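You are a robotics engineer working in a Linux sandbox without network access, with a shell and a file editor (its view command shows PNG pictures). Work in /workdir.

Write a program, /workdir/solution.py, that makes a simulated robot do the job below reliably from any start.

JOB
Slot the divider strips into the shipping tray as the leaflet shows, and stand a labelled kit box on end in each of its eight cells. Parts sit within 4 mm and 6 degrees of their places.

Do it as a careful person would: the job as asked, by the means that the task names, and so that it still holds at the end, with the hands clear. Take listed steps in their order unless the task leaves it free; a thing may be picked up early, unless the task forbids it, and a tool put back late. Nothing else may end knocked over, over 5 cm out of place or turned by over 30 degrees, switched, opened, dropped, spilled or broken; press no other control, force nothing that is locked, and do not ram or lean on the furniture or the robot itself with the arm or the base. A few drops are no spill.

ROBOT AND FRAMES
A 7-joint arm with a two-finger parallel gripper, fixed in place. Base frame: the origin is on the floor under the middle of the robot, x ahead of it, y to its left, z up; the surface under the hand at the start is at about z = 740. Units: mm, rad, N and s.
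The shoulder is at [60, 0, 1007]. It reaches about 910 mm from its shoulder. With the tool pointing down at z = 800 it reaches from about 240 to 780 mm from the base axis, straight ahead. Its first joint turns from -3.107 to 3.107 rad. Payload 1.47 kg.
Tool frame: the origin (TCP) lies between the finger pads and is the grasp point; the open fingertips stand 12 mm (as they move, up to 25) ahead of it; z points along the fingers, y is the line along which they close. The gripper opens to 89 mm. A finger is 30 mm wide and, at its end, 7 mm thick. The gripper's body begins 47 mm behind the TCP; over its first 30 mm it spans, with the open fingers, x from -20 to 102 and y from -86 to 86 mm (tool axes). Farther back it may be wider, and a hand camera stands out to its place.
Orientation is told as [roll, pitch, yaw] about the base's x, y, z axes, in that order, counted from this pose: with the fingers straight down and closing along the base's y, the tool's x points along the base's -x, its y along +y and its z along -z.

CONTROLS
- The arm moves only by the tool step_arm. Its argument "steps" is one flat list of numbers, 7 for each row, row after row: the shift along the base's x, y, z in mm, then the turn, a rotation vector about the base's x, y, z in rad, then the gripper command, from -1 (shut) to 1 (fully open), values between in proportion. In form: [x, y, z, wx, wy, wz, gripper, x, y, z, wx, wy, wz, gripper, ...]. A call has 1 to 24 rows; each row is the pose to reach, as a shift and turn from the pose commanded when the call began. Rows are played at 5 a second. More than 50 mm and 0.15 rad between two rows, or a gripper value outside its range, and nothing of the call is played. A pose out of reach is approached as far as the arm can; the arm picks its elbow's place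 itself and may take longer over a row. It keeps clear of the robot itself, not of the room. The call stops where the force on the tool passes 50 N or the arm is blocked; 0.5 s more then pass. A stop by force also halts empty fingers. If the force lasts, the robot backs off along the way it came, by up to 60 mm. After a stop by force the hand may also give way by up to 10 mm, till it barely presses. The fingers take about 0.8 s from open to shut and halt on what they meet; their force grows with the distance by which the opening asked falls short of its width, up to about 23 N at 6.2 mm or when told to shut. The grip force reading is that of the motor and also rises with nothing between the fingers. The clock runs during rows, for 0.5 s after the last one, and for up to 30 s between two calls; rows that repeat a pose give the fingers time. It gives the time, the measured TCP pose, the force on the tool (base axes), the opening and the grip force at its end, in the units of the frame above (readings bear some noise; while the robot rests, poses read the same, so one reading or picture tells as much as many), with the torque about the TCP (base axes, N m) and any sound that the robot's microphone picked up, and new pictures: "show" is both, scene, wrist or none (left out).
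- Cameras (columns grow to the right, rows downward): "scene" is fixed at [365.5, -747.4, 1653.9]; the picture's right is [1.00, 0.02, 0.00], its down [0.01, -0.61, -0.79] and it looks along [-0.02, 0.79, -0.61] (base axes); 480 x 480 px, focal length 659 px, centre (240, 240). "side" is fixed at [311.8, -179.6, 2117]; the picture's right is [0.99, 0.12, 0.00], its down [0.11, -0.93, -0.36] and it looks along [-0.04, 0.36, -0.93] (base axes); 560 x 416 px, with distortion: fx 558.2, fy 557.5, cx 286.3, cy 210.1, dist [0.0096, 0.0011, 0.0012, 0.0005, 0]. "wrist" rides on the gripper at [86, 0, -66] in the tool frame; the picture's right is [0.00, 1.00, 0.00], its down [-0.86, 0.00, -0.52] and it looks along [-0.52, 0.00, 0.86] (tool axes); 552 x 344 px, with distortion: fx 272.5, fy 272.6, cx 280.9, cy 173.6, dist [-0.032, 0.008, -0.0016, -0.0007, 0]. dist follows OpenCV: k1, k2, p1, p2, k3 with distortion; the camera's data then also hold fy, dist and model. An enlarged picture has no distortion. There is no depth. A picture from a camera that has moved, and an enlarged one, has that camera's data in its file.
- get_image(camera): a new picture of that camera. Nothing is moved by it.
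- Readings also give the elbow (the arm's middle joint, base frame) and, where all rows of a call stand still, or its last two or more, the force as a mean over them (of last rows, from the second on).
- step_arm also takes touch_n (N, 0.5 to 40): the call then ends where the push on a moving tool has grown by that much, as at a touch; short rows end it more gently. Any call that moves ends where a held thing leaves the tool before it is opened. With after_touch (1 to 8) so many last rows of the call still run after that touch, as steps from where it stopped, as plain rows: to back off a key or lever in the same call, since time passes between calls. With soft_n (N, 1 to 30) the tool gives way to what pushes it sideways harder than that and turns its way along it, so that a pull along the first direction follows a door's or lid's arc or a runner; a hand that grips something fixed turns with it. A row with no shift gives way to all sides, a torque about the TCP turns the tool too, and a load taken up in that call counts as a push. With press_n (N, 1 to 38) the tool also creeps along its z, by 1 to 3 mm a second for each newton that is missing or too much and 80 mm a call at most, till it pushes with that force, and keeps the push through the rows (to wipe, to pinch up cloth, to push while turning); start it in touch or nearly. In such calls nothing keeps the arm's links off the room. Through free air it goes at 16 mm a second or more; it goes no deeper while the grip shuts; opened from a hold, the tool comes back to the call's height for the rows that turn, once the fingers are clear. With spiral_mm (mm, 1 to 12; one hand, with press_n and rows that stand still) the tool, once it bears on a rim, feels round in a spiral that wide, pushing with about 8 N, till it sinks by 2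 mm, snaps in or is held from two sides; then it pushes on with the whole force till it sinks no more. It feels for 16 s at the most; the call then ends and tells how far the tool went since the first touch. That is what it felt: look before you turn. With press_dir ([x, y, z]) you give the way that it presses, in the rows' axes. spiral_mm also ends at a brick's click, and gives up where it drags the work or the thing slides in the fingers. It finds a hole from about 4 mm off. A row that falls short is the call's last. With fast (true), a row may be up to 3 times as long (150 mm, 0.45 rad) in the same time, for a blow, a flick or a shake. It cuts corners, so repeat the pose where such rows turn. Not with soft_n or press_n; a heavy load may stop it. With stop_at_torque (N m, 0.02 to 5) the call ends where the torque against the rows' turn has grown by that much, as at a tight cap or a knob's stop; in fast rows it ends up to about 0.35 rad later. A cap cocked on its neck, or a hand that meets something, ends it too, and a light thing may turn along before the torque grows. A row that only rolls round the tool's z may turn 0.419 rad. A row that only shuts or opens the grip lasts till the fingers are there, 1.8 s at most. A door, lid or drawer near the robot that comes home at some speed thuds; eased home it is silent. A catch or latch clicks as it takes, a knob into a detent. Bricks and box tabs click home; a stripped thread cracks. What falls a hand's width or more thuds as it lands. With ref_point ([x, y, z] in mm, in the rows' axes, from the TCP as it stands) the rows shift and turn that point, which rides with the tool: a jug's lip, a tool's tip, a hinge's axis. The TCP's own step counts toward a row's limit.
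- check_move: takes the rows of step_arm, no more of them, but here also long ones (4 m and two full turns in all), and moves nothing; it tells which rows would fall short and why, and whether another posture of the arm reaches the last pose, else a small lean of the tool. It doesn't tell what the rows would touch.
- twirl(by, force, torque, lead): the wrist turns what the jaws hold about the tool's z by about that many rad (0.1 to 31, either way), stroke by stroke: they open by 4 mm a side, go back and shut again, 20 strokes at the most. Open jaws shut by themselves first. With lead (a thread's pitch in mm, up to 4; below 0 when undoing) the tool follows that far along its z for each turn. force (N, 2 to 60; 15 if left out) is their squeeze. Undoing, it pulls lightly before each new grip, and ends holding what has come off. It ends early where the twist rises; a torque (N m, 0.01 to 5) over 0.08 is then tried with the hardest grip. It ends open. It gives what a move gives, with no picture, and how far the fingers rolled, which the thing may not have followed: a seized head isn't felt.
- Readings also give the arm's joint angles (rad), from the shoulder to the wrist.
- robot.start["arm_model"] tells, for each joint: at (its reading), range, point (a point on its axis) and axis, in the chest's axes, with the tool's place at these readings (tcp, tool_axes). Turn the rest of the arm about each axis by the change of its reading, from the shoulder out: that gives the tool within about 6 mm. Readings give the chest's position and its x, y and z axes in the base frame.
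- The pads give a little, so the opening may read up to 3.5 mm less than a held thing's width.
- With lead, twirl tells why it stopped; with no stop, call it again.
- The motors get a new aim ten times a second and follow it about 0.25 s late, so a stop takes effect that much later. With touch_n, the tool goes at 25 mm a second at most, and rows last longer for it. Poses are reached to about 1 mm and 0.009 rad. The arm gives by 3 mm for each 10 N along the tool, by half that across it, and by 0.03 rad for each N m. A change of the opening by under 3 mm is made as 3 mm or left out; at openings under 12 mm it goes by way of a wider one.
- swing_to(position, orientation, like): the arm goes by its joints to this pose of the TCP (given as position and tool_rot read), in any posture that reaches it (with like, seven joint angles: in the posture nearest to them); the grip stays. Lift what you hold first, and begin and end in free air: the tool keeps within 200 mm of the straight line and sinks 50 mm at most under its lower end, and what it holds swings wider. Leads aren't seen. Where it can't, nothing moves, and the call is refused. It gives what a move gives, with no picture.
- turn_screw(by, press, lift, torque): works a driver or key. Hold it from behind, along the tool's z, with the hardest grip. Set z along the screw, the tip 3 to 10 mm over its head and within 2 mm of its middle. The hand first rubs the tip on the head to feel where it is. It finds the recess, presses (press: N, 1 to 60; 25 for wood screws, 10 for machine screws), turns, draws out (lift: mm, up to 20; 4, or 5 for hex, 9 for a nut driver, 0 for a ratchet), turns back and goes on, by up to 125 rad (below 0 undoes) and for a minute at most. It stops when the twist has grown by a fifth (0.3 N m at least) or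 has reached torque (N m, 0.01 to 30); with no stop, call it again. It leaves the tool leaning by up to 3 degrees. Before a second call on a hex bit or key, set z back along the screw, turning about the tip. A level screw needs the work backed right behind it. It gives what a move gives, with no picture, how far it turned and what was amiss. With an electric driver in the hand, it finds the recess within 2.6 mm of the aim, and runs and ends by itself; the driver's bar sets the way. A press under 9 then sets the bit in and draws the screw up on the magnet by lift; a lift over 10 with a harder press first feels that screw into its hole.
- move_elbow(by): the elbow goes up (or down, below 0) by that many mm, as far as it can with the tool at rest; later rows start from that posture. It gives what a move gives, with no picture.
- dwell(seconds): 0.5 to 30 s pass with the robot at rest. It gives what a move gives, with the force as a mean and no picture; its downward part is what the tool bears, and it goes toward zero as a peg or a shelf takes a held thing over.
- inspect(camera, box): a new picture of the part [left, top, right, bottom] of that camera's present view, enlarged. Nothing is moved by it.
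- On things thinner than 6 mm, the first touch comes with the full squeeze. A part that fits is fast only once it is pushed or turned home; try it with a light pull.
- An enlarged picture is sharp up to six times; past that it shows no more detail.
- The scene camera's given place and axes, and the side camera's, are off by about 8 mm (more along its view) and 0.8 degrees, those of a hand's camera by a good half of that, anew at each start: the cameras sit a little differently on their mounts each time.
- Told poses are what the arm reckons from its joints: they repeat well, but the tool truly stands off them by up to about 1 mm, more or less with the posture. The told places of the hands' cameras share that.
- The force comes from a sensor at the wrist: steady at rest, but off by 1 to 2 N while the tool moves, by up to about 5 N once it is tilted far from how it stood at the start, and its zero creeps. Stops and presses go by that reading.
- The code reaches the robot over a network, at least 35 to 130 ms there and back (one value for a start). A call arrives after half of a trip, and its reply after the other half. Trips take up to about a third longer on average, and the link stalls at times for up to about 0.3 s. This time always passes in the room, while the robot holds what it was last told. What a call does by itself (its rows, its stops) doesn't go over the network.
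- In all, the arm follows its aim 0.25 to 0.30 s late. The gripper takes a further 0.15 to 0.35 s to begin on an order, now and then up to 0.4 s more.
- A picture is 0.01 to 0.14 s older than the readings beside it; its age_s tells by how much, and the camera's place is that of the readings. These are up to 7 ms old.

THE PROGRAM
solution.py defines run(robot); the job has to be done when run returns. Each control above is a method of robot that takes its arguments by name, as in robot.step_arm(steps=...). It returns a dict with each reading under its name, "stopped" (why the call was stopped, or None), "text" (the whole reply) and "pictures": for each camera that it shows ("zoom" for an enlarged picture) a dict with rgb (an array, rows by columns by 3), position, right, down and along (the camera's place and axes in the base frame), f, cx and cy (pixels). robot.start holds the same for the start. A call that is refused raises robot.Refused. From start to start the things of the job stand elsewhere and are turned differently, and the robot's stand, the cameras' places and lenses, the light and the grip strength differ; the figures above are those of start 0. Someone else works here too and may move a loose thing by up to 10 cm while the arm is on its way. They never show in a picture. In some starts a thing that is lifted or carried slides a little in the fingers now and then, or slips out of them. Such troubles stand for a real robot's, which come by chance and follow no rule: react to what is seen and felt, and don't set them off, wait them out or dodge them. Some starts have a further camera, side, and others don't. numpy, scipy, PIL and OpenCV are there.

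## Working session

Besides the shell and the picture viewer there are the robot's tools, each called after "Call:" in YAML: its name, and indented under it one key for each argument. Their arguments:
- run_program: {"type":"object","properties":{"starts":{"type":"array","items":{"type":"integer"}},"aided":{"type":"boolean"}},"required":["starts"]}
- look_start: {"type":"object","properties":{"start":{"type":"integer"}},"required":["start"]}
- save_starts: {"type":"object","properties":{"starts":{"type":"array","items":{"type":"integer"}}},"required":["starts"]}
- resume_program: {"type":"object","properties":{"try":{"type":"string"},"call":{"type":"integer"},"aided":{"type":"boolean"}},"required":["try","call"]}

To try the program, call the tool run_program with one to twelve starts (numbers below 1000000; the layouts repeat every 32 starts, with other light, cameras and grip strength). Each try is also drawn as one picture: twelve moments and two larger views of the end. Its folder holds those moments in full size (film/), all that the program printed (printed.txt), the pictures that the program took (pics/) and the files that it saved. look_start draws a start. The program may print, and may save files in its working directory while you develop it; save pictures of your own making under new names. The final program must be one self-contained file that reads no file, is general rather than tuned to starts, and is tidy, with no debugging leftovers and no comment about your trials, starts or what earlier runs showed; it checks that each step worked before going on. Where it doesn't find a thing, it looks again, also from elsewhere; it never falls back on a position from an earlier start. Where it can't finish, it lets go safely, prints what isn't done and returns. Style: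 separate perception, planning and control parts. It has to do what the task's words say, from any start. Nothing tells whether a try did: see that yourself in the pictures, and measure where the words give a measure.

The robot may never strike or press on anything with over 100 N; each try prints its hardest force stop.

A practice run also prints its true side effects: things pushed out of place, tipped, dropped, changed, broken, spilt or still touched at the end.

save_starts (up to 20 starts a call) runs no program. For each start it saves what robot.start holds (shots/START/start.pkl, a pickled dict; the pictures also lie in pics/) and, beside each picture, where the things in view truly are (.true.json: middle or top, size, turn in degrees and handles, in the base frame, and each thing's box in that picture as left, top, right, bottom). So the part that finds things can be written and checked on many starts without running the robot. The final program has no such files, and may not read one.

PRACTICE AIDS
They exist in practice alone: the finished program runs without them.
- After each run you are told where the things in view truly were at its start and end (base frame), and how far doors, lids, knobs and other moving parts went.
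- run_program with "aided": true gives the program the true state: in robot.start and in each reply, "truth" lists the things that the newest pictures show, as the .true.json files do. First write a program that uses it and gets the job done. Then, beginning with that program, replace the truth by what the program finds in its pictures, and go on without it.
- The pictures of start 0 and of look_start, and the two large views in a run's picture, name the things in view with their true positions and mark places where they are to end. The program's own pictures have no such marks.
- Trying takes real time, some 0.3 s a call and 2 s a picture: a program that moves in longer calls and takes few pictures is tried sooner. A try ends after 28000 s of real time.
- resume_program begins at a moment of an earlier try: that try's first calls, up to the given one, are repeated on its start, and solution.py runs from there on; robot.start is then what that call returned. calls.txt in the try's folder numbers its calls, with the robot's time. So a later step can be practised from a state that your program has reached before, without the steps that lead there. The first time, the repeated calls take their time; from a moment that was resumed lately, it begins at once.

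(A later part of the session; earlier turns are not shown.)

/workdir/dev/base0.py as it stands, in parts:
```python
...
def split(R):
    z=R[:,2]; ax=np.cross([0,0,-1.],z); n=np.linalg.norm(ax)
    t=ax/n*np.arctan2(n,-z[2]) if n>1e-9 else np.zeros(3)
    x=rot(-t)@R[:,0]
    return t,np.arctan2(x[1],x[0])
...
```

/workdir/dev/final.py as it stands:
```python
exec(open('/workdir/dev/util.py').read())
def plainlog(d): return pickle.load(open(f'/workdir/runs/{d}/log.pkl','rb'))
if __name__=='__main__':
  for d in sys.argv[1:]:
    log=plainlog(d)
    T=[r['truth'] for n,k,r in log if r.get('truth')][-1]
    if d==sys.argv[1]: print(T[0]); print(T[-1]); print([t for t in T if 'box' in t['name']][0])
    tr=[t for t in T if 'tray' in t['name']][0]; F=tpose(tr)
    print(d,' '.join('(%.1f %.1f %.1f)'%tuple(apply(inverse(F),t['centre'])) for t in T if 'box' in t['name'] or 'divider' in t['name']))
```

```bash
cd /workdir && sed -n 1560,1960p solution.py
```

```text
    slack = leeway + (2 if room.part.model is BOX else 9)
    for rest in rests:
        tool = rest @ inverse(hold)
        if (can_lower(room.part.model, rest, hold, leeway)
                and room.admits([shifted(tool, way_out(tool)), shifted(tool, slack * Z)], opening)):
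            return rest
    return None


def takes_of(room):
    """Ways to take a fallen part and bring it into the tray or to a rest."""
    part = room.part
    grips = list(itertools.islice(open_grips(room, part.frame, all_grips(part.model)), 60))
    yield from (Take(part, grip) for grip in grips if fit_for_tray(part.model, grip.hold))
    for rests in rests_of(room) if grips else ():
        rests = [rest for rest in rests if not is_near(rest, part.frame, 40, 25)]
        yield from (Take(part, grip) for grip in grips if choose_rest(room, rests, grip.hold, grip.opening) is not None)


def rolled(move, degrees):
    """The tool pose when a box has been tipped by this much."""
    return turned_about(move.tool, move.hinge[:3, 3], move.hinge[:3, 0] * degrees * DEG)


def rolls_of(room):
    """Ways to tip a box that lies flat, too wide for the hand, onto its side: one finger on it, one against it."""
    (width, height), frame = BOX.size[:2], room.part.frame
    if room.part.model is not BOX or room.part.block.corners()[:, 2].max() > TABLE + height + 5:
        return
    tip = np.array([0, width, height - FULL_OPENING * np.sin(16 * DEG)])
    for way, heading in itertools.product((0, np.pi), repeat=2):
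        hinge = level_pose(*room.part.middle[:2], TABLE, yaw_of(frame[:, 2:]) + way) @ pose(-width / 2 * Y)
        level = pose(tip + (0, -FULL_OPENING / 2, fingertips(FULL_OPENING)), pointing_down(heading))
        move = Roll(room.part, hinge, hinge @ turned_about(level, tip, -16 * DEG * X))
        landing = shifted(frame, -70 * hinge[:3, 1])
        tools = [shifted(rolled(move, degrees), -push * hinge[:3, 1])
                 for degrees, push in ((0, -8), (20, 10), (40, 12), (60, 15), (78, 25))]
        if (room.bears(landing, 70) and is_clear(BOX.skin, [frame, landing], room.things, 6.0)
                and room.admits(tools, FULL_OPENING, 0.5)):
            yield move


def lies_flat(part):
    return abs(part.frame[2, 1]) > 0.7


def slide_steps(middle, shift, yaw):
    """Small moves that shift a part and turn it about its middle.

    The fingertips can turn it only while it is sliding anyway, so it goes in little loops meanwhile.
    """
    steps = []
    for share in np.linspace(0, 1, int(np.linalg.norm(shift) / 8 + abs(yaw) / 0.03)):
        turned = np.interp(share, (0.3, 1), (0, 1))
        loop = (turn(2 * np.pi * round(yaw / 0.27) * turned * Z) - np.eye(3)) @ unit(shift)
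        steps.append(turned_about(np.eye(4), middle, yaw * turned * Z))
        steps[-1][:3, 3] += share * shift + 9 * loop
    return steps


def slide_ways(part):
    """Shifts and turns by which a part might be slid, easiest first.

    A part that could topple best goes lengthwise. A flat box may be turned roughly into line with the arm.
    """
    flat = lies_flat(part)
    lengthwise = yaw_of(part.frame[:, 2:]) if flat else yaw_of(part.frame[:, 1:]) + np.pi / 2
    slants = np.array((0, 20, -20, 35, -35, 47) if flat and part.model is BOX else ()) * DEG
    options = []
    for distance in range(30, 400, 20) if len(slants) else (50, 90, 135, 190, 260, 340):
        for way in np.linspace(0, 2 * np.pi, max(distance // 3, 16) if len(slants) else 16, endpoint=False):
            shift = distance * turn((lengthwise + way) * Z)[:, 0]
            for yaw in (0, *wrap(2 * (bearing(part.middle + shift) - lengthwise + slants)) / 2):
                options.append((distance * (1 if flat else 1 + 4 * abs(np.sin(way))) + 130 * abs(yaw), shift, yaw))
    return [option[1:] for option in sorted(options, key=lambda option: option[0])]


def slide_along(room, shift, yaw):
    """The move that slides a part so, or None if the part or the hand has no room for it."""
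    part = room.part
    steps = slide_steps(part.middle, shift, yaw)
    if not room.has_space(steps @ part.frame):
        return None
    behind = 12 * (not lies_flat(part)) * unit(part.middle - apply(steps[-1], part.middle))
    plumb = part.middle + behind + np.outer(range(130), Z)
    tops = plumb[part.block.distance(plumb) < 0][-1:]
    for top, twisted in itertools.product(tops, (0, 45, -45, 90, -90, 135, -135)):
        tool = pose(top + (40 + fingertips(0)) * Z, pointing_down(bearing(top) + twisted * DEG))
        tool = shifted(within_reach(tool, top + 40 * Z), -50 * Z)
        tool = shifted(within_reach(tool, top - 10 * Z), 10 * Z)
        if room.admits(list(steps @ shifted(tool, 4 * Z)), 0):
            return Slide(part, list(steps @ tool))
    return None


def is_handy(room, frame, place):
    """Whether the hand could get at the part if it were at this pose."""
    there = copy.copy(room)
    there.part = Thing(room.part.model, frame)
    if there.part.upright:
        return any(standing_grips(there, place))
    if there.part.model is BOX and lies_flat(there.part):
        return any(rolls_of(there))
    return any(open_grips(room, frame, all_grips(room.part.model)))


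def slides_of(room, place):
    """Ways to slide a part to where the hand gets at it: easily, or else barely, or else nearer to a roomy spot."""
    part, barely, nearer = room.part, [], []
    start, spot = part.middle, next(iter(clear_spots(room)), lifting_spot(room.scene, part))

    def handy_within(frame, leeway):
        return all(is_handy(room, shifted(frame, leeway * way), place) for way in (X, -X, Y, -Y))

    for shift, yaw in slide_ways(part):
        frame, end = shifted(turned_about(part.frame, start, yaw * Z), shift), start + shift
        if not room.bears(frame, 60) or not room.has_space([frame]):
            continue
        gain = max(np.linalg.norm(start - spot) - np.linalg.norm(end - spot), radius(start) - max(radius(end), 660))
        if not handy_within(frame, 4):
            nearer.append((round(gain), shift, yaw))
        elif not handy_within(frame, 12):
            barely.append((shift, yaw))
        else:
            yield from filter(None, [slide_along(room, shift, yaw)])
    nearer = [way for gain, *way in sorted(nearer, key=lambda option: -option[0]) if gain > 15]
    yield from filter(None, (slide_along(room, *way) for way in barely + nearer))


def moves_toward(scene, place):
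    """For each loose part and kind of move, the moves that bring the filling of a place nearer; best first.

    What rests on other things or lies over the tray comes before the standing parts. What lies on the table
    comes after them, when there is more room.
    """
    rooms = sorted((Room(scene, part) for part in scene.loose if part.model is place.model),
                   key=lambda room: -room.part.middle[2])
    fallen = [room for room in rooms if not room.part.upright]
    shaft = Block(scene.tray.frame, TRAY.hull.half + (0, 0, 300))
    over_tray = [room for room in fallen if not is_clear(place.model.skin, [room.part.frame], [shaft], -4.0)]
    urgent = [room for room in fallen if room in over_tray or room.part.middle[2] > TABLE + 80
              or np.abs(room.part.frame[2, :3]).max() < 0.99]
    yield from (takes_of(room) for room in urgent)
    yield from (slides_of(room, place) for room in over_tray)
    standing = []
    for room in (room for room in rooms if room.part.upright):
        options = list(itertools.islice(standing_grips(room, place), 3))
        distance = np.linalg.norm(room.part.middle - lifting_spot(scene, room.part))
        standing += [(cost + distance / 4, [Take(room.part, grip) for _, grip in options]) for cost, _ in options[:1]]
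    yield from (takes for _, takes in sorted(standing, key=lambda option: option[0]))
    yield from (takes_of(room) for room in fallen if room not in urgent)
    yield from (rolls_of(room) for room in fallen)
    movable = rooms if place.model is BOX else fallen   # a standing strip would take its holder along
    yield from (slides_of(room, place) for room in movable if room not in over_tray)


def next_move(scene, place, tried):
    """The best move, or None. Where a kind of move was tried on a part in vain, another of that kind is taken."""
    for moves in map(iter, moves_toward(scene, place)):
        move = next(moves, None)
        if move:
            failures = sum(kind is type(move) and is_near(frame, move.part.frame, 15, 17) for kind, frame in tried)
            if failures < 3:
                return [move, *itertools.islice(moves, failures)][-1]
    return None


# ======================================================================================
# Control
# ======================================================================================

class Trouble(Exception):
    """A step didn't go as planned."""


class Arm:
    """Moves the tool through poses and works the gripper."""

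    ROW_TIME, ROW_TURN, ROWS = 0.2, 0.14, 20

    def __init__(self, robot):
        self.robot = robot
        self.reading = robot.start
        self.asked_opening = robot.start["opening"]

    @property
    def tool(self):
        spin = Rotation.from_euler("xyz", self.reading["tool_rot"]).as_matrix()
        return pose(self.reading["position"], spin @ pointing_down(np.pi))

    @property
    def opening(self):
        return self.reading["opening"]

    def _call(self, control, **arguments):
        """Makes a call; tells whether it ended early at a touch that was asked for."""
        try:
            self.reading = control(**arguments)
        except self.robot.Refused as refusal:
            raise Trouble(f"a move was refused: {refusal}") from refusal
        stopped = self.reading["stopped"]
        if stopped and not ("touch_n" in arguments and "as was asked" in stopped):
            raise Trouble(f"the arm {stopped}")
        return bool(stopped)

    def _play(self, rows, **options):
        start, steps = self.tool, []
        give = np.linalg.norm(self.reading["contact_force"])
        for row in rows:
            steps += [*(row[:3, 3] - start[:3, 3]), *rotvec_of(row[:3, :3] @ start[:3, :3].T),
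                      np.clip(2 * self.asked_opening / FULL_OPENING - 1, -1, 1)]
        touched = self._call(self.robot.step_arm, steps=[float(value) for value in steps], **options)
        if not touched and "press_n" not in options and not is_near(self.tool, rows[-1], 6 + give, 3):
            raise Trouble("the arm fell short of its goal")
        return touched

    def follow(self, path, speed=200.0, touch=None):
        """Goes through tool poses, easing in and out; with `touch` (N) it tells whether it ended at a touch."""
        path = [self.tool, *path]
        lengths = [max(np.divide(apart(a, b), (speed * self.ROW_TIME, self.ROW_TURN))) for a, b in zip(path, path[1:])]
        marks = np.concatenate([[0], np.cumsum(np.maximum(lengths, 1e-6))])
        places = interp1d(marks, np.array(path)[:, :3, 3], axis=0)
        turns = Slerp(marks, Rotation.from_matrix(np.array(path)[:, :3, :3]))
        cuts = np.linspace(0, marks[-1], int(marks[-1] // self.ROWS) + 2)
        for begin, end in zip(cuts, cuts[1:]):
            count = int(np.ceil(end - begin))
            paces = np.ones(count) if touch else np.r_[0.3, 0.7, np.ones(count - 1), 0.6, 0.2, 0]
            stops = np.minimum(begin + (end - begin) * np.cumsum(paces) / paces.sum(), end)
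            rows = [pose(place, axes) for place, axes in zip(places(stops), turns(stops).as_matrix())]
            if self._play(rows, **({"touch_n": touch} if touch else {})):
                return True
        return False

    def move(self, goal, **how):
        return self.follow([goal], **how)

    def settle(self, goal):
        """Goes to a pose and takes out most of what the arm misses it by."""
        for share in (1.0, 0.6, 0.6):
            distance, angle = apart(self.tool, goal)
            if distance < 0.55 and angle < 0.005:
                break
            miss = inverse(self.tool) @ goal
            share = share if distance > 1.5 else 0.6
            self.move(nudged(self.tool, share * np.r_[miss[:3, 3], rotvec_of(miss)]), speed=80.0)

    def press(self, force, path=(), rows=4):
        """Presses down on what the fingers touch, and keeps that push along a path of close poses."""
        start = self.tool
        pressing = {"press_n": force, "press_dir": [0, 0, -1]}
        if rows:
            self._play([start] * rows, **pressing)
        for first in range(0, len(path), self.ROWS):
            sunk = self.tool[2, 3] - (path[first - 1] if first else start)[2, 3]
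            self._play([shifted(tool, sunk * Z) for tool in path[first:first + self.ROWS]], **pressing)

    def grip(self, opening):
        self.asked_opening = opening
        self._play([self.tool])

    @property
    def askew(self):
        """Whether the elbow has drifted out of the arm's upright plane."""
        return abs(self.reading["joint angles"][2]) > 0.35

    def raise_elbow(self):
        """Brings the elbow back toward the arm's plane, with the tool at rest."""
        if self.askew:
            self._call(self.robot.move_elbow, by=150)

    def swing(self, goal):
        """Goes by the joints to a pose in free air, and has the elbow in the arm's plane there."""
        joints = self.reading["joint angles"]
        spin = Rotation.from_matrix(goal[:3, :3] @ pointing_down(np.pi).T)
        like = [bearing(apply(goal, LAST_JOINT)), joints[1], 0, joints[3], 0, abs(joints[5]), -twist(goal)]
        self._call(self.robot.swing_to, position=goal[:3, 3].tolist(), orientation=spin.as_euler("xyz").tolist(),
                   like=[float(angle) for angle in like])


class Cameras:
    """Takes views with the hand's camera and with the fixed one."""

    def __init__(self, robot, arm):
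        self.robot, self.arm = robot, arm
        self.mount = np.eye(4)   # how the hand's camera sits, from its told pose
        self.offset = None       # the move from the fixed camera's told pose to its true one, once known
        self.first = {name: View(robot.start["pictures"][name], np.eye(4)) for name in ("wrist", "scene")}
        self.on_tool = inverse(arm.tool) @ self.first["wrist"].told

    def near(self):
        reply = self.robot.inspect(camera="wrist", box=[0, 0, *self.first["wrist"].rgb.shape[1::-1]])
        fingers = [block.grown(0.5).at(self.arm.tool) for block in finger_blocks(self.arm.opening + 2)]
        return View(reply["pictures"]["zoom"], self.mount, fingers)

    def afar(self, point, span=380.0):
        """An enlarged view from the fixed camera, `span` mm wide round a point."""
        arm, whole = self.arm, self.first["scene"]
        offset = np.eye(4) if self.offset is None else self.offset
        pixel, depth = whole.project(apply(inverse(offset), point))
        size = np.array(whole.rgb.shape[1::-1])
        half = int(min(span * whole.focal / depth, *size) / 2)
        middle = np.clip(pixel.astype(int), half, size - half)
        reply = self.robot.inspect(camera="scene", box=np.r_[middle - half, middle + half].tolist())
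        hand = [block.at(arm.tool) for block in finger_blocks(arm.opening) + body_blocks(arm.opening)]
        view = View(reply["pictures"]["zoom"], np.eye(4), hand + arm_blocks(arm.tool, arm.reading["elbow"]))
        view.mount = inverse(view.told) @ offset @ view.told
        return view

    def fixed(self, point):
        """The fixed camera's view of a point in a list, which is empty unless that camera's pose is known well."""
        return [] if self.offset is None else [self.afar(point)]

    def both(self, point):
        return [self.near(), *self.fixed(point)]


# ======================================================================================
# The job
# ======================================================================================

class Packer:
    """Fills the tray's places one by one, and takes stock anew whenever a step goes amiss."""

    MOVES = 14   # how many moves may be spent on one place

    def __init__(self, robot):
        self.arm = Arm(robot)
        self.cameras = Cameras(robot, self.arm)
        overview = self.cameras.first["scene"]
        self.work_bearing = bearing(overview.on_level(overview.centre, TABLE))
        self.scene = None
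        self.stale = True     # whether things may have moved since they were last seen
        self.upset = None     # where a part last fell or was pushed
        self.held = None      # the part in the fingers
        self.hold = None      # its pose in the tool frame
        self.bad_rests = []   # the poses at which it couldn't be put down

    # ---- getting about and looking ----

    def travel(self, goal, margin=20.0):
        """Goes to a tool pose on a route that is clear of all that is known."""
        points = [hand_points(int(max(self.arm.opening, self.arm.asked_opening)))]
        if self.held:
            points.append(apply(self.hold, self.held.model.skin))
        if max(lean_of(self.arm.tool), lean_of(goal)) > 50 * DEG:
            points.append(Block(pose(LAST_JOINT), (100, 100, 50)).skin(25.0))
        blocks = self.scene.blocks(but=self.held) if self.scene else []
        legs = plan_route(self.arm.tool, goal, np.vstack(points), blocks, margin)
        if not legs:
            raise Trouble("there is no clear route")
        for leg in legs:
            if not is_near(self.arm.tool, leg[-1], 1.5, 0.6):
                self.arm.follow(leg, speed=140.0 if self.held else 230.0)
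                if lean_of(goal) > 35 * DEG:
                    self.arm.raise_elbow()

    def look_at(self, point, twisted=90, pitch=0.3, distance=300.0):
        """A view of a point from high enough to be clear of the leaflet."""
        self.travel(view_pose(self.cameras.on_tool, point, distance, twisted * DEG, pitch))
        return self.cameras.near()

    def look_along(self, reach, half_angle, twisted=90):
        """Views along an arc over the table."""
        leftmost = min(self.work_bearing + half_angle * DEG, MAST_BEARING - 8 * DEG * (reach > 600))
        angles = np.linspace(self.work_bearing - half_angle * DEG, leftmost, 7)
        if bearing(self.arm.tool[:3, 3]) > self.work_bearing:
            angles = angles[::-1]
        return [self.look_at(polar(angle, reach, TABLE + 110), twisted) for angle in angles]

    def look_around(self, point):
        """Views of one spot from all sides."""
        spot = polar(min(bearing(point), MAST_BEARING - 10 * DEG), np.clip(radius(point), 400, 720), TABLE + 80)
        return [self.look_at(spot, twisted, pitch) for twisted, pitch in ((140, 0.0), (90, 0.5), (0, 0.0), (-90, -0.2))]

    def straighten_arm(self):
        self.arm.asked_opening = FULL_OPENING
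        with contextlib.suppress(Trouble):
            self.arm.follow(way_up(self.arm.tool, TABLE + 370))
        if self.arm.tool[2, 3] < TABLE + 320:
            self.arm.swing(way_up(self.arm.tool, TABLE + 370)[-1])
        self.arm.swing(pose(polar(self.work_bearing, 450, TABLE + 370), pointing_down(self.work_bearing + 90 * DEG)))

    def calibrate(self, views):
        """Finds the tray, and from more views of it how the camera sits on the hand."""
        rough = spot_tray(views)
        if not rough.holds(0.4, 9.0):
            raise Trouble("the tray wasn't found")
        closer = self.look_around(rough.frame[:3, 3])
        views += closer
        result = calibrate_mount(views, max(rough, spot_tray(closer), key=lambda fit: fit.merit).frame)
        if not result:
            raise Trouble("the tray wasn't seen well enough")
        self.cameras.mount, tray = result
        self.scene = Scene(facing_the_robot(tray))

    def find_tray(self, views):
        if self.scene:
            return self.scene.find_tray(views + self.cameras.fixed(self.scene.tray.middle))
        with contextlib.suppress(Trouble):
            self.calibrate(views)
        return self.scene is not None
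```

```bash
cd /workdir && sed -n 1960,2320p solution.py
```

```text
        return self.scene is not None

    def take_stock(self):
        """Looks the table over; where things are missing, looks again from other places."""
        self.straighten_arm()
        before = self.scene.loose if self.scene else None
        views = [] if self.upset is None else self.look_around(self.upset)
        for reach, half_angle, twisted in ((560, 60, 90), (700, 50, 90), (420, 80, 60)):
            views += self.look_along(reach, half_angle, twisted)
            if not self.find_tray(views):
                continue
            scene, cameras = self.scene, self.cameras
            self.stale, self.work_bearing = False, bearing(scene.tray.middle)
            scene.survey(views, before)
            if cameras.offset is None:
                cameras.offset = calibrate_fixed([cameras.afar(scene.tray.middle, span) for span in (1100, 440)],
                                                 [scene.tray, *scene.others()])
            if LEAFLET in scene.fixtures and not any(map(scene.lacking, (WHITE, BEIGE, BOX))):
                return
        if self.stale:
            raise Trouble("the tray wasn't found")

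    # ---- taking a part and putting it down ----

    def reach_for(self, part, grip):
        """Brings the fingers to either side of a part's faces."""
        arm, scene = self.arm, self.scene
        if part.upright:
            arm.asked_opening = 70
            self.travel(raised(part.frame @ grip.tool, 70 if part.model is BOX else 115), margin=12.0)
            view = self.cameras.near()
            if not scene.confirm(part, [view], on_the_level(part.frame, 9, 4), 0.36) or scene.gone(view, but=part):
                raise Trouble(f"the {part.model.name} or a part near it isn't where it was")
            arm.asked_opening = grip.opening
            arm.follow(sweep(arm.tool, within_reach(part.frame @ grip.approach[0])), speed=120.0)
        else:
            arm.asked_opening = grip.opening
            self.travel(part.frame @ grip.approach[0], margin=12.0)
        if arm.move(part.frame @ grip.tool, touch=4.0):
            raise Trouble(f"the fingers met something on their way to the {part.model.name}")
        if part.upright and not scene.confirm(part, [self.cameras.near()], freedom((6, 3, 1), (0.5, 0.5, 2)), 0.35):
            raise Trouble(f"the {part.model.name} isn't between the fingers")

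    def straddle(self, strip, grip):
        """Brings the fingers to the long edges of a flat strip; where it lies on something, feels for that first."""
        arm = self.arm
        arm.asked_opening = FULL_OPENING
        self.travel(raised(strip.frame @ grip.approach[0], 40), margin=12.0)
        if not self.scene.confirm(strip, [self.cameras.near()], on_the_level(strip.frame, 9, 4)):
            raise Trouble(f"the {strip.model.name} isn't where it was")
        above, *steps = strip.frame @ grip.approach
        arm.move(above, speed=100.0)
        flush = grip.depth < strip.model.size[1]
        if flush:
            arm.move(shifted(steps[0], 8 * Z), touch=4.0)
            arm.move(shifted(steps[0], -7 * Z), speed=8.0, touch=2.0)
            arm.press(3.0, rows=3)
            lift = max(arm.tool[2, 3] + 2 - steps[0][2, 3], -4.0)
            steps = [shifted(step, lift * Z) for step in steps]
        elif arm.move(steps[0], touch=3.0):
            raise Trouble(f"the fingers met something on their way to the {strip.model.name}")
        arm.follow(steps, speed=5.0, touch=9.0)
        if apart(arm.tool, steps[-1])[1] > 1.5 * DEG:
            raise Trouble(f"the fingers didn't get past the {strip.model.name}")
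        if flush:
            arm.press(2.0)
        strip.frame = arm.tool @ grip.hold

    def pick(self, part, grip):
        arm = self.arm
        width = part.model.size[2 if grip.depth else 1]
        (self.straddle if grip.depth else self.reach_for)(part, grip)
        arm.grip(width - 3 if grip.depth else 0)
        if not -2.0 < arm.opening - width < 6.0:
            raise Trouble(f"the fingers didn't close on the {part.model.name}")
        self.held, self.hold, self.bad_rests = part, inverse(arm.tool) @ part.frame, []
        arm.move(raised(arm.tool, 12 if part.model is BOX and part.upright else 24), speed=50.0)
        skew = 0 if grip.depth else abs(grip.tool[1, 2]) / DEG
        self.measure_hold(self.cameras.both(part.middle), roll=4 + skew)

    def still_holds(self):
        return self.arm.opening > max(self.held.model.size[1] - 3.0, self.arm.asked_opening + 1.0)

    def measure_hold(self, views, roll=1.0):
        """Finds how the part now sits in the fingers; it may have slid or turned between the pads.

        Tells whether the views were good enough for that.
        """
        part = self.held
        if not self.still_holds():
            raise Trouble(f"the {part.model.name} slipped out of the fingers")
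        part.frame = self.arm.tool @ self.hold
        pads = inverse(self.hold) @ PADS
        near = fit_pose(views, part.model, part.frame, freedom((3, 1.4, 3), (roll, 1.5, 0.7), pads))
        rough = search_pose(views, part.model, part.frame, freedom((12, 0, 14), (roll, 14, 0), pads), 2.5)
        far = fit_pose(views, part.model, rough, freedom((3, 1.4, 6), (1, 1.5, 0.7), pads))
        fit = far if far.count > 1.05 * near.count else near
        if fit.holds(0.35, 1.4):
            part.frame, self.hold = fit.frame, inverse(self.arm.tool) @ fit.frame
        return part.frame is fit.frame

    def carry_low(self):
        way = low_way(self.scene, self.held, self.arm.tool)
        if len(way) > 1:
            self.arm.follow(way, speed=140.0)

    def let_go(self, gap=5.5):
        self.arm.grip(np.clip(self.arm.opening + gap, 16, FULL_OPENING))
        self.held = None
        self.arm.move(within_reach(shifted(self.arm.tool, way_out(self.arm.tool))), speed=50.0)

    def set_down(self):
        """Puts the held part down where it can be taken in a better way."""
        part, arm, room = self.held, self.arm, Room(self.scene, self.held)
        opening = min(round(arm.opening) + 11, FULL_OPENING)
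        rests = (rest for rests in rests_of(room) for rest in rests
                 if not any(is_near(rest, bad, 80, 40) for bad in self.bad_rests))
        rest = choose_rest(room, rests, self.hold, opening, leeway=5.0)
        if rest is None:
            raise Trouble(f"there is no room to put the {part.model.name} down")
        self.bad_rests.append(rest)
        self.travel(shifted(rest, 16 * Z) @ inverse(self.hold), margin=10.0)
        self.measure_hold(self.cameras.both(Thing(part.model, rest).middle), roll=4.0)
        if not arm.move(shifted(rest, 6 * Z) @ inverse(self.hold), touch=4.0):
            arm.move(shifted(rest, -2 * Z) @ inverse(self.hold), speed=10.0, touch=2.5)
        part.frame = rest
        self.let_go(gap=11.0)
        self.upset = part.middle
        if not self.scene.confirm(part, self.cameras.both(part.middle), on_the_level(rest, 12, 6)):
            raise Trouble(f"the {part.model.name} wasn't seen where it was put down")

    # ---- parts that the hand can't get at ----

    def roll(self, move):
        """Tips a flat box onto its side."""
        arm, across = self.arm, move.hinge[:3, 1]
        arm.asked_opening = FULL_OPENING
        self.travel(shifted(move.tool, 6 * across + 50 * Z), margin=12.0)
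        if not self.scene.confirm(move.part, [self.cameras.near()], on_the_level(move.part.frame, 3, 2), 0.4):
            raise Trouble("the fallen box isn't where it was")
        arm.swing(arm.tool)
        if arm.move(shifted(move.tool, 6 * across + 3 * Z), touch=4.0):
            raise Trouble("the fingers met something on their way to the fallen box")
        arm.move(shifted(move.tool, 3 * Z - across), touch=4.0)
        path = [shifted(arm.tool, -push * across) for push in range(1, 8)]
        move = Roll(move.part, shifted(move.hinge, -8 * across), path[-1])
        arm.press(11.0, path + [rolled(move, angle) for angle in np.arange(1.9, 25, 1.9)], rows=0)
        for _ in range(6):
            done = apart(move.tool, arm.tool)[1] / DEG
            drift = arm.tool[:3, 3] - rolled(move, done)[:3, 3]
            if done > 75 or done < 60 and drift[2] < -11:
                break
            with contextlib.suppress(Trouble):
                arm.raise_elbow()
                angles = np.arange(done + 1.7, 80, 1.7)[:12]
                arm.press(13.0, [shifted(rolled(move, angle), drift) for angle in angles], rows=0)
        with contextlib.suppress(Trouble):
            arm.move(shifted(arm.tool, 4 * Z - 8 * (done > 60) * across), speed=30.0)
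        arm.move(within_reach(shifted(arm.tool, 10 * Z - 20 * (done > 60) * across)), speed=30.0)
        self.straighten_arm()

    def drag(self, path):
        """Sets the fingertips on a part at the path's first pose and draws it along."""
        self.arm.grip(0)
        self.arm.move(shifted(path[0], 10 * Z), touch=4.0)
        if not self.arm.move(shifted(path[0], -12 * Z), speed=10.0, touch=3.0):
            raise Trouble("the fingers didn't come down on the part")
        start = self.arm.tool[2, 3] - path[0][2, 3]
        self.arm.press(5.0, [shifted(tool, start * Z) for tool in (*path[1:], path[-1])])
        self.arm.move(raised(self.arm.tool, 20), speed=50.0)

    def slide(self, move):
        self.travel(shifted(move.path[0], 40 * Z), margin=12.0)
        self.drag(move.path)

    # ---- putting it in its place ----

    def tool_for(self, place, offset):
        """The tool pose that has the held part at an offset (tray's axes) from its place."""
        tray = self.scene.tray.frame
        frame, _ = placing_pose(place.model, tray @ place.frame, self.hold, tray)
        return shifted(frame, tray[:3, :3] @ offset) @ inverse(self.hold)

    def sight_tray(self, views):
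        return self.scene.confirm(self.scene.tray, views, on_the_level(self.scene.tray.frame, 6, 2), support=0.55)

    def follow_tray(self):
        """Looks for the tray round where it was, with the part still in the fingers."""
        views = []
        for twisted in (90, 0, -90)[::1 if twist(self.arm.tool) > 0 else -1]:
            heading = bearing(self.scene.tray.middle) + twisted * DEG
            tool = pose(np.r_[self.scene.tray.middle[:2], TABLE + 400], pointing_down(heading)) @ pose(70 * X)
            self.travel(within_reach(tool))
            views.append(self.cameras.near())
            views[-1].screens.append(self.held.model.hull.at(self.arm.tool @ self.hold))
        self.held.frame = self.arm.tool @ self.hold
        if not self.scene.find_tray(views):
            raise Trouble("the tray isn't where it was")

    def line_up(self, place, height):
        """Measures the hold and the tray and brings the part over its place; tells whether the tray was there."""
        for _ in range(3):
            views = self.cameras.both((self.scene.tray.middle + self.arm.tool[:3, 3] - 50 * Z) / 2)
            if not self.measure_hold(views):
                raise Trouble(f"the {place.model.name} wasn't made out in the fingers")
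            if not self.sight_tray(views):
                return False
            goal = within_reach(self.tool_for(place, np.r_[release_offset(self.scene, place, self.hold)[:2], height]))
            distance, angle = apart(self.arm.tool, goal)
            close = distance < 4 and angle < 1.5 * DEG
            if not close and self.arm.move(goal, touch=5.0):
                return False
            self.arm.settle(goal)
            if close:
                break
        return True

    def insert(self, place):
        entry, clear = entry_height(self.scene, place)
        offset = release_offset(self.scene, place, self.hold)
        for nudge in ((0, 0), (0, 0), (0, 0), (1.2, 0), (-1.2, 0), (0, 1.2), (0, -1.2)):
            self.travel(within_reach(self.tool_for(place, (clear + 22) * Z)))
            if not self.line_up(place, clear + 22):
                self.follow_tray()
                continue
            if self.arm.move(self.tool_for(place, np.r_[offset[:2], entry + 5]), touch=5.0):
                continue
            if not self.line_up(place, entry + 5):
                continue
            aside = release_offset(self.scene, place, self.hold) + place.frame[:3, :2] @ nudge
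            self.arm.settle(self.tool_for(place, np.r_[aside[:2], entry + 5]))
            self.arm.move(self.tool_for(place, aside), touch=6.0)
            left = (self.arm.tool @ self.hold)[2, 3] - self.scene.target(place)[2, 3]
            if left < (bite_of(BOX, self.hold) + 10 if place.model is BOX else 5):
                self.scene.loose.remove(self.held)
                self.scene.mark(place, seated=True)
                self.let_go()
                return
        raise Trouble(f"the {place.model.name} didn't go into its place")

    def measure_at(self, place):
        """Looks from above and from the front how a part sits in its place."""
        arm, scene = self.arm, self.scene
        arm.asked_opening = FULL_OPENING
        if np.linalg.norm(arm.tool[:2, 3] - scene.target(place)[:2, 3]) > 80:
            tools = [frame @ pose(axes=pointing_down(0)) for frame in like_poses(TRAY, scene.target(place))]
            self.travel(raised(min(tools, key=lambda tool: abs(twist(tool))), 250))
        arm.move(raised(arm.tool, TABLE + 240 + 20 * (place.model is BOX) - arm.tool[2, 3]))
        views = [self.cameras.near()]
        aside = arm.tool[:3, 1] * np.sign(arm.tool[:3, 1] @ (SHOULDER - arm.tool[:3, 3]))
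        arm.move(within_reach(shifted(arm.tool, 70 * aside + 10 * Z)))
        views += self.cameras.both(scene.tray.middle)
        if arm.askew:
            arm.swing(arm.tool)
        scene.confirm(scene.tray, views, on_the_level(scene.tray.frame, 6, 2), support=0.4)
        return scene.fit_at(place, views)

    def centre(self, box, shift):
        """Slides a box lengthwise within its cell."""
        length = shift @ box[:3, 0]
        start = pose(apply(box, -25 * np.sign(length) * X + (BOX.size[2] + fingertips(0)) * Z), self.arm.tool[:3, :3])
        self.arm.asked_opening = 0
        self.arm.move(shifted(start, 25 * Z))
        self.drag([shifted(start, share * (length + 1.5 * np.sign(length)) * box[:3, 0]) for share in (0, 0.5, 1)])

    def check(self, place):
        """Makes sure that the part sits in its place, a box near the middle of its cell."""
        fit = self.measure_at(place)
        for _ in range(3 if place.model is BOX else 0):
            shift = self.scene.miss(place, fit)
            if not (fit.holds() and 2.6 < np.linalg.norm(shift[:2]) < 7 and abs(shift @ fit.frame[:3, 0]) > 1):
                break
            self.centre(fit.frame, shift)
            fit = self.measure_at(place)
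        if not self.scene.is_seated(place, fit):
            self.scene.mark(place, seated=False)
            self.upset = self.scene.target(place)[:3, 3]
            raise Trouble(f"the {place.model.name} doesn't sit in its place")

    # ---- the whole job ----

    def make(self, move, place):
        """Carries out a move toward filling a place."""
        if not isinstance(move, Take):
            self.stale, self.upset = True, move.part.middle
            (self.roll if isinstance(move, Roll) else self.slide)(move)
            return
        stood = move.part.upright
        for part in self.scene.others(but=move.part):
            if not part.upright and move.part.overlaps(part, gap=10.0):   # it may lean on the one that is taken
                self.stale, self.upset = True, part.middle
        self.pick(*move)
        if not fit_for_tray(place.model, self.hold):
            self.set_down()
            return
        if stood and place.model is BOX:
            self.carry_low()
        self.insert(place)

    def free_hand(self):
        """After trouble: puts down what the fingers hold, and takes them off what they touch."""
        arm = self.arm
        for _ in range(3):
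            with contextlib.suppress(Trouble):
                if self.held and self.still_holds():
                    self.set_down()
        if self.held:
            self.upset = arm.tool[:3, 3]
            self.scene.loose = [part for part in self.scene.loose if part is not self.held]
            with contextlib.suppress(Trouble):
                if self.still_holds():
                    arm.move(shifted(arm.tool, (TABLE + 40 - arm.tool[2, 3]) * Z), touch=4.0)
        with contextlib.suppress(Trouble):
            if self.held or arm.tool[2, 3] < TABLE + 200:
                self.let_go()

    def fill(self, place):
        """Tells whether the place could be filled."""
        tried, stumped = [], 0
        for _ in range(self.MOVES):
            try:
                if self.stale:
                    self.free_hand()
                    self.take_stock()
                if place in self.scene.seated:
                    self.check(place)
                    return True
                move = next_move(self.scene, place, tried)
                if not move:
                    stumped += 1
                    raise Trouble(f"no {place.model.name} is there to be taken")
                tried.append((type(move), move.part.frame))
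                self.make(move, place)
            except Trouble as trouble:
                print(f"Looking again: {trouble}.")
                self.stale = True
                if stumped > 1:
                    break
        return False

    def pack(self):
        """Fills the places in their order and takes the hand away; gives the places that stay empty."""
        for place in PLACES:
            if not self.fill(place):
                break
        for step in (self.free_hand, self.straighten_arm):
            with contextlib.suppress(Trouble):
                step()
        return [place for place in PLACES if not self.scene or place not in self.scene.seated]


def run(robot):
    empty = collections.Counter(place.model.name for place in Packer(robot).pack())
    if empty:
        print("Not done. Still to go into the tray: " + ", ".join(f"{count} x {name}" for name, count in empty.items()))
    else:
        print("The four strips and the eight boxes are in the tray.")
```

```bash
cd /workdir && ls keep dev *.md *.txt 2>/dev/null | tr '\n' ' '; echo; grep -rn -i -B1 -A4 "def carry_low\|def lifting_spot\|def low_way" keep/*.py 2>/dev/null | head -60; ls; ls tries 2>/dev/null | tail -5
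```

```text
dev: aided1.py at.sh base0.py brief.sh brief2.sh cfg.py collect1.py collect2.py drop.py ed.py ends.py exp1.py exp10.py exp11.py exp12.py exp2.py exp3.py exp4.py exp5.py exp6.py exp7.py exp8.py exp9.py final.py fk.py harness.py j.py mounts006.pkl off.py post.py slides.py stop.py sum.sh t1.py t10.py t11.py t12.py t13.py t14.py t15.py t16.py t17.py t18.py t19.py t2.py t20.py t21.py t22.py t23.py t24.py t25.py t3.py t4.py t5.py t6.py t7.py t8.py t9.py trace.py util.py  keep: fallback_030.py src_045 src_053 src_059 src_063b src_066 src_067 src_068 
1210-
1211:def lifting_spot(scene, part):
1212-    """Where a part is best lifted: beside the tray, away from the table's edges and well within reach."""
1213-    side = np.sign(apply(inverse(scene.tray.frame), part.middle)[0])
1214-    return apply(scene.tray.frame, (205 * side, 15, part.model.size[2] / 2))
1215-
1216-
1217:def low_way(scene, box, tool):
1218-    """Tool poses that carry a held box just over the table toward its lifting spot, as far as the way is clear."""
1219-    way = (lifting_spot(scene, box) - box.middle) * (1, 1, 0)
1220-    points = np.vstack([hand_points(BOX.size[1]), apply(inverse(tool) @ box.frame, BOX.skin)])
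1221-    blocks = scene.blocks(but=box)
--
1873-
1874:    def carry_low(self):
1875-        way = low_way(self.scene, self.held, self.arm.tool)
1876-        if len(way) > 1:
1877-            self.arm.follow(way, speed=140.0)
1878-
__pycache__
build.sh
dev
final.sh
keep
mont.py
pics
res.sh
runs
shots
solution.py
src
start0
viz
```

```bash
cd /workdir && cat dev/brief2.sh; cat dev/drop.py | head -60; cat final.sh
```

```text
#!/bin/bash
cd /workdir; for a in "$@"; do for d in runs/$a*; do echo "== ${d#runs/}"; grep -nE "^--- |^rest|^roll|blocked|Looking again|DROP|FILLED|DONE|CRASH|heard|Error|Not done" $d/printed.txt | grep -vE "Take .* tilt 0 cost" | sed -E 's/\] \[.*heard/] heard/' | cut -c1-140; done; done


def emulate(p, rec, picks, salt=0, span=(2.5, 7.5)):
    """Opens the fingers once in mid-carry, as a stand-in for a slip."""
    rng = np.random.default_rng(int(abs(rec.start['pictures']['scene']['position'][0]) * 1000) + salt)
    which, when = rng.choice(picks), rng.uniform(*span)
    print('DROP plan', which, round(when, 1))
    st = dict(t0=None, done=False)
    plain = p.arm._call
    def call(control, **kw):
        if not p.held: st['t0'] = None
        elif st['t0'] is None: st['t0'] = p.arm.reading['t']
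        if not st['done'] and p.held and len(p.scene.seated) == which and 'steps' in kw:
            rows = np.reshape(kw['steps'], (-1, 7))
            k = int(max(0, (st['t0'] + when - rec.log[-1][2].get('t', p.arm.reading['t'])) / 0.2))
            if k < len(rows) - 2:
                st['done'] = True
                rows = rows[:k + 4]; rows[k:, 6] = 2 * (p.held.model.size[1] + 9) / 89 - 1
                with contextlib.suppress(Trouble): plain(control, **dict(kw, steps=rows.ravel().tolist()))
                with contextlib.suppress(Trouble): plain(control, steps=[0, 0, 0, 0, 0, 0, -1])
                print('DROP at call', len(rec.log) - 1, apply(inverse(p.scene.tray.frame), (p.arm.tool @ p.hold)[:3, 3]))
                raise Trouble('the held thing left the tool (emulated)')
        return plain(control, **kw)
    p.arm._call = call
    return st
def report(p, rec, since):
    T = {}
    for n, k, r in rec.log[since:]:
        for t in r.get('truth', []): T[(t['name'], tuple(np.round(np.array(t['centre']) / 8)))] = t
    back = inverse(p.scene.tray.frame)
    for t in T.values():
        if t['tilt'] > 4 and ('box' in t['name'] or 'divider' in t['name']):
            near = min(p.scene.loose, key=lambda x: np.linalg.norm(x.middle - t['centre']), default=None)
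            print('TRUE', t['name'][:12], 'tray frame', apply(back, t['centre']).round(), 'r', round(radius(t['centre'])), 'tilt', t['tilt'], t['foot_top_z'],
                  'found', near and (near.model.name[:5], (near.middle - t['centre']).round(1), round(tilt_of(near.frame) / DEG), round(np.arcsin(abs(near.frame[2, 1])) / DEG)))
#!/bin/bash
cd /workdir; cat src/*.py | grep -vE '^\s*trace\(|# dev$' > solution.py; python3 -m py_compile solution.py && wc -l solution.py
```

```bash
cd /workdir && ls runs | wc -l && ls runs | tail -3 && grep -l "left the tool\|leaves the tool\|slipped out" runs/*/printed.txt | wc -l; grep -h "Looking again" runs/*/printed.txt | grep -v emulated | cut -c1-110 | sed -E 's/[0-9]+/N/g' | sort | uniq -c | sort -rn | head -12; cat dev/harness.py | head -50; cat dev/slides.py | head -30
```

```text
171
067_start146
067_start147
068_start142
77
     25 Looking again: no kit box is there to be taken.
     24 Looking again: the arm stopped in row N: the held thing left the tool; the commanded pose is now the measured 
     18 Looking again: the arm fell short of its goal.
     14 Looking again: the arm stopped in row N: the arm was blocked (arm near the robot's body); the commanded pose i
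     13 Looking again: the tray wasn't found.
      9 Looking again: the beige strip didn't go into its place.
      9 Looking again: the arm stopped in row N: the arm was blocked (forearm on something outside); the commanded pos
      8 Looking again: no white strip is there to be taken.
      6 Looking again: the kit box doesn't sit in its place.
      5 Looking again: the tray isn't where it was.
      5 Looking again: the kit box or a part near it isn't where it was.
      4 Looking again: the fingers met something on their way to the beige strip.


import pickle as _pk, traceback as _tb, time as _tm, copy as _cp
_MODELS = {m.name: m for m in (BOX, WHITE, BEIGE, LEAFLET, HOLDER)}
def _snap(p):
    if p is None or not getattr(p, 'scene', None): return None
    s = p.scene
    return _cp.deepcopy(dict(mount=p.cameras.mount, offset=p.cameras.offset, tray=s.tray.frame, seated=[PLACES.index(x) for x in s.seated],
                loose=[(t.model.name, t.frame) for t in s.loose], fixtures=[(t.model.name, t.frame) for t in s.fixtures.values()],
                table=None if s.table is None else s.table.points[s.table.vertices], upset=p.upset, stale=p.stale, bearing=p.work_bearing, hold=p.hold, asked=p.arm.asked_opening,
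                held=s.loose.index(p.held) if p.held in s.loose else None))
def _restore(p, d):
    p.cameras.mount, p.cameras.offset, p.work_bearing = d['mount'], d['offset'], d['bearing']
    s = p.scene = Scene(d['tray'])
    for k in d['seated']: s.mark(PLACES[k], True)
    s.loose = [Thing(_MODELS[n], f) for n, f in d['loose']]
    s.fixtures = {_MODELS[n]: Thing(_MODELS[n], f) for n, f in d['fixtures']}
    s.table = None if d.get('table') is None else ConvexHull(d['table']); p.upset = d.get('upset'); p.hold = d['hold']; p.arm.asked_opening = d['asked']
    p.held = None if d['held'] is None else s.loose[d['held']]
class _Rec:
    def __init__(s, r):
        s._r = r; s.start = r.start; s.Refused = r.Refused; s.packer = None; s.hook = None; s.truth = []
        s.log = [('start', {}, s._strip(r.start))]
    def _strip(s, rep):
        d = dict(rep); d['pictures'] = {k: {a: b for a, b in v.items() if a != 'rgb'} for k, v in rep.get('pictures', {}).items()}
        return d
    def __getattr__(s, name):
        def call(**kw):
            s.log[-1][2]['state'] = _snap(s.packer)
            if s.hook: kw = s.hook(name, kw)
            rep = getattr(s._r, name)(**kw)
            s.log.append((name, kw, s._strip(rep)))
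            if rep.get('truth') and rep.get('pictures'): s.truth = rep['truth']
            if 'position' in rep and name != 'inspect':
                print('  #%d t%.0f' % (len(s.log) - 1, rep['t']), rep['position'], rep['tool_rot'], rep['contact_force'], rep['opening'], (rep['stopped'] or '')[11:60], *[l for l in rep['text'].split('\n') if l.startswith(('heard', 'out of'))])
            return rep
        return call
def _match(start):
    return RESUME[0], RESUME[1], _pk.load(open(f'/workdir/runs/{RESUME[0]}/log.pkl', 'rb'))
def run(robot):
    rec = _Rec(robot)
    np.set_printoptions(precision=2, suppress=True, linewidth=200)
    g = globals()
    try:
        if robot.start.get('t') != 0:
            folder, call, old = _match(robot.start); print('resumed', folder, call)
            rec.start = _pk.load(open(f'/workdir/runs/{folder}/first.pkl', 'rb'))
            p = Packer(rec)
            rec.log = old[:call + 1]
            for n, k, r in rec.log: r['earlier'] = True
import sys; sys.path.insert(0,'/workdir/dev')
a=sys.argv[1:]; 
from final import *
# true in-hand motion of the held part, from the aided logs
for d in sorted(x.split('/')[-2] for p in a for x in glob.glob(f'/workdir/runs/{p}*/log.pkl')):
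    log=plainlog(d); last=log[0][2]; ref=None; out=[]; picks=0
    for k,(n,kw,r) in enumerate(log):
        if n!='inspect' and 'position' in r:
            last=r
            if r.get('stopped') and 'left the tool' in r['stopped']: out.append(f'p{picks} #{k} OUT z{r["position"][2]:.0f} dt{r["t"]-t0:.0f}')
            shut=n=='step_arm' and kw['steps'][-1]<-0.95
            if n=='step_arm' and not shut: ref=None
            elif shut and ref is None and seen:
                T=tool_of(r); c=[t for t in seen if 'box' in t['name'] or 'divider' in t['name']]
                if not c: continue
                t=min(c,key=lambda t:np.linalg.norm(np.array(t['centre'])-apply(T,55*Z)))
                ref=apply(inverse(T),t['centre']); name=t['name']; picks+=1; t0=r['t']; z0=T[2,3]
        if r.get('truth') and r['pictures']:
            seen=r['truth']
            if ref is not None:
                T=tool_of(last); c=[apply(inverse(T),t['centre']) for t in seen if t['name']==name]
                if c:
                    p=min(c,key=lambda p:np.linalg.norm(p-ref))
                    if 2.2<np.linalg.norm(p-ref)<60: out.append(f'p{picks}{name[0]} #{k} dt{last["t"]-t0:.0f} dz{T[2,3]-z0:.0f} {np.round(p-ref).astype(int)}'); ref=p
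    print(d,'picks',picks,'; '.join(out[:8]))
```

```bash
cd /workdir && python3 - <<'E'
import glob,re
for f in sorted(glob.glob('runs/*/printed.txt')):
    L=open(f).read().split('\n')
    calls=[l for l in L if l.startswith('  #')]
    for i,l in enumerate(calls):
        if 'held thing left' in l:
            def z(s):
                m=re.match(r'\s+#(\d+) t(\d+) \[([^\]]*)\] \[[^\]]*\] \[[^\]]*\] ([\d.]+)',s); return (int(m[2]), round(float(m[3].split(',')[2])), round(float(m[4]))) if m else None
            print(f.split('/')[1], [z(s) for s in calls[max(0,i-5):i+1]])
E
```

```text
008_start0 [(78, 943, 70), (80, 868, 20), (82, 828, 20), (84, 828, 4), (86, 852, 4), (88, 944, 0)]
010_start16 [(265, 936, 58), (268, 896, 58), (270, 896, 42), (272, 908, 41), (275, 1082, 41), (277, 1083, 16)]
017_start4 [(358, 830, 89), (360, 794, 89), (362, 794, 89), (363, 788, 89), (367, 800, 88), (370, 815, 76)]
018_start4 [(364, 792, 89), (365, 785, 89), (368, 797, 90), (371, 808, 90), (374, 812, 90), (377, 811, 89)]
018_start4 [(386, 790, 89), (387, 785, 89), (391, 797, 90), (394, 811, 86), (398, 813, 87), (399, 818, 78)]
018_start4 [(401, 886, 89), (404, 832, 89), (407, 789, 89), (408, 788, 89), (410, 781, 89), (413, 793, 87)]
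021_start34 [(120, 936, 70), (122, 861, 20), (125, 822, 20), (126, 822, 4), (128, 846, 4), (130, 927, 0)]
021_start35 [(550, 951, 70), (552, 922, 58), (554, 882, 58), (556, 882, 42), (558, 894, 42), (560, 975, 13)]
021_start36 [(511, 922, 58), (514, 882, 58), (516, 882, 42), (517, 893, 42), (521, 1073, 42), (523, 1073, 9)]
021_start41 [(315, 922, 58), (318, 882, 58), (320, 882, 42), (321, 894, 42), (324, 1058, 42), (326, 1058, 29)]
022_start4 [(100, 962, 89), (102, 860, 89), (106, 774, 89), (109, 765, 89), (112, 760, 89), (115, 774, 23)]
023_start4 [(101, 861, 89), (106, 774, 89), (107, 767, 89), (109, 765, 89), (111, 760, 90), (113, 764, 82)]
026_start4 [(101, 861, 89), (106, 774, 89), (108, 762, 89), (109, 762, 89), (114, 759, 90), (116, 762, 83)]
029_start77 [(285, 921, 58), (287, 882, 58), (289, 882, 42), (291, 894, 42), (293, 894, 42), (295, 996, 11)]
046_start99 [(1046, 787, 89), (1047, 780, 89), (1052, 805, 90), (1057, 810, 90), (1059, 806, 90), (1060, 807, 89)]
047_start96 [(904, 831, 89), (906, 786, 89), (907, 787, 89), (909, 779, 89), (911, 780, 86), (913, 787, 86)]
047_start96 [(925, 786, 89), (926, 786, 89), (928, 779, 89), (929, 780, 87), (933, 800, 86), (935, 783, 86)]
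047_start96 [(944, 786, 89), (946, 779, 89), (948, 780, 86), (952, 801, 85), (953, 801, 85), (955, 784, 84)]
047_start96 [(962, 831, 89), (965, 786, 89), (966, 786, 89), (967, 779, 89), (969, 782, 84), (971, 786, 84)]
047_start96 [(980, 831, 89), (980, 831, 89), (983, 786, 89), (984, 787, 89), (985, 780, 89), (987, 781, 87)]
048_start96 [(866, 876, 89), (868, 831, 89), (870, 784, 89), (871, 784, 89), (876, 797, 90), (877, 792, 89)]
048_start96 [(881, 856, 89), (883, 831, 89), (885, 784, 89), (886, 785, 89), (891, 798, 90), (893, 782, 89)]
048_start96 [(928, 846, 89), (931, 830, 89), (933, 784, 89), (934, 785, 89), (938, 798, 90), (941, 785, 89)]
048_start96 [(944, 849, 89), (946, 832, 89), (949, 784, 89), (950, 784, 89), (955, 798, 90), (957, 788, 89)]
048_start96 [(1008, 842, 89), (1010, 832, 89), (1013, 784, 89), (1014, 784, 89), (1018, 797, 90), (1020, 792, 89)]
048_start96 [(1024, 856, 89), (1026, 832, 89), (1028, 784, 89), (1029, 784, 89), (1034, 798, 90), (1035, 792, 89)]
048_start96 [(1102, 838, 89), (1105, 831, 89), (1107, 784, 89), (1108, 784, 89), (1113, 798, 90), (1115, 780, 89)]
049_start96 [(898, 842, 89), (900, 831, 89), (903, 785, 89), (904, 784, 89), (908, 798, 90), (910, 782, 89)]
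049_start96 [(930, 838, 89), (933, 831, 89), (936, 784, 89), (937, 785, 89), (942, 798, 90), (944, 782, 89)]
049_start96 [(947, 848, 89), (950, 831, 89), (952, 784, 89), (953, 784, 89), (958, 797, 90), (960, 788, 89)]
049_start96 [(978, 842, 89), (981, 831, 89), (983, 784, 89), (984, 784, 89), (989, 798, 90), (990, 791, 89)]
049_start96 [(1057, 840, 89), (1060, 831, 89), (1062, 784, 89), (1063, 784, 89), (1068, 798, 90), (1070, 786, 89)]
049_start96 [(1104, 842, 89), (1107, 832, 89), (1109, 784, 89), (1110, 784, 89), (1115, 799, 90), (1116, 790, 89)]
049_start96 [(1183, 840, 89), (1186, 831, 89), (1188, 785, 89), (1189, 784, 89), (1194, 797, 90), (1196, 783, 89)]
049_start96 [(1215, 839, 89), (1218, 831, 89), (1220, 784, 89), (1221, 785, 89), (1226, 798, 90), (1227, 791, 89)]
049_start96 [(1230, 856, 89), (1232, 831, 89), (1235, 784, 89), (1236, 784, 89), (1240, 798, 90), (1242, 790, 89)]
050_start97 [(1122, 799, 90), (1125, 808, 90), (1126, 808, 90), (1130, 808, 90), (1131, 808, 90), (1133, 806, 89)]
053_start96 [(1138, 784, 89), (1139, 784, 89), (1144, 798, 90), (1147, 808, 90), (1150, 809, 90), (1151, 806, 89)]
054_start96 [(976, 784, 89), (980, 798, 90), (983, 808, 90), (986, 809, 90), (988, 804, 90), (990, 805, 89)]
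055_start97 [(1305, 785, 89), (1310, 799, 90), (1313, 808, 90), (1316, 809, 90), (1317, 809, 90), (1318, 807, 89)]
057_start98 [(866, 837, 88), (867, 837, 80), (869, 806, 80), (871, 797, 80), (873, 796, 81), (874, 798, 77)]
057_start98 [(1066, 837, 80), (1068, 808, 80), (1070, 797, 80), (1072, 797, 79), (1078, 797, 79), (1079, 798, 76)]
057_start98 [(1166, 836, 80), (1168, 808, 80), (1170, 797, 80), (1172, 796, 82), (1177, 797, 78), (1178, 799, 79)]
058_start98 [(912, 834, 50), (914, 815, 50), (916, 804, 50), (918, 803, 52), (922, 804, 48), (924, 811, 50)]
058_start98 [(928, 835, 50), (929, 835, 50), (931, 814, 50), (933, 804, 50), (936, 802, 56), (937, 804, 48)]
060_start102 [(219, 861, 20), (222, 822, 20), (223, 822, 4), (225, 846, 4), (227, 934, 4), (230, 934, 0)]
060_start103 [(72, 862, 20), (75, 822, 20), (76, 822, 4), (78, 845, 4), (80, 908, 4), (84, 908, 0)]
060_start103 [(573, 882, 58), (575, 882, 42), (577, 894, 42), (580, 894, 42), (582, 1058, 42), (584, 1059, 27)]
060_start103 [(936, 922, 58), (938, 881, 58), (940, 881, 42), (942, 894, 42), (944, 893, 42), (947, 1066, 20)]
063_start108 [(962, 784, 88), (966, 798, 90), (969, 808, 90), (972, 808, 90), (975, 804, 90), (976, 804, 89)]
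063_start111 [(758, 922, 58), (760, 881, 58), (763, 882, 42), (765, 894, 42), (768, 894, 42), (770, 1049, 22)]
063_start112 [(1389, 921, 58), (1391, 882, 58), (1393, 882, 42), (1395, 894, 42), (1398, 999, 42), (1399, 1000, 0)]
063_start112 [(1479, 922, 58), (1481, 881, 58), (1483, 882, 42), (1485, 894, 42), (1487, 894, 42), (1489, 1058, 13)]
063_start115 [(422, 881, 58), (424, 882, 42), (426, 893, 42), (428, 893, 42), (430, 1059, 42), (432, 1059, 28)]
063_start115 [(557, 882, 58), (559, 882, 42), (561, 894, 42), (563, 894, 42), (566, 1058, 42), (568, 1059, 14)]
064_start115 [(125, 936, 70), (127, 861, 20), (129, 822, 20), (131, 822, 4), (133, 846, 4), (135, 935, 0)]
066_start135 [(78, 937, 70), (80, 862, 20), (83, 821, 20), (84, 821, 4), (86, 846, 4), (88, 909, 0)]
067_start140 [(483, 922, 58), (485, 881, 58), (488, 882, 42), (489, 894, 42), (492, 1058, 42), (495, 1058, 0)]
067_start142 [(531, 922, 58), (533, 881, 58), (535, 882, 42), (537, 894, 42), (540, 894, 42), (542, 1006, 20)]
067_start144 [(272, 952, 69), (274, 922, 58), (276, 881, 58), (278, 881, 42), (280, 894, 42), (282, 990, 0)]
```

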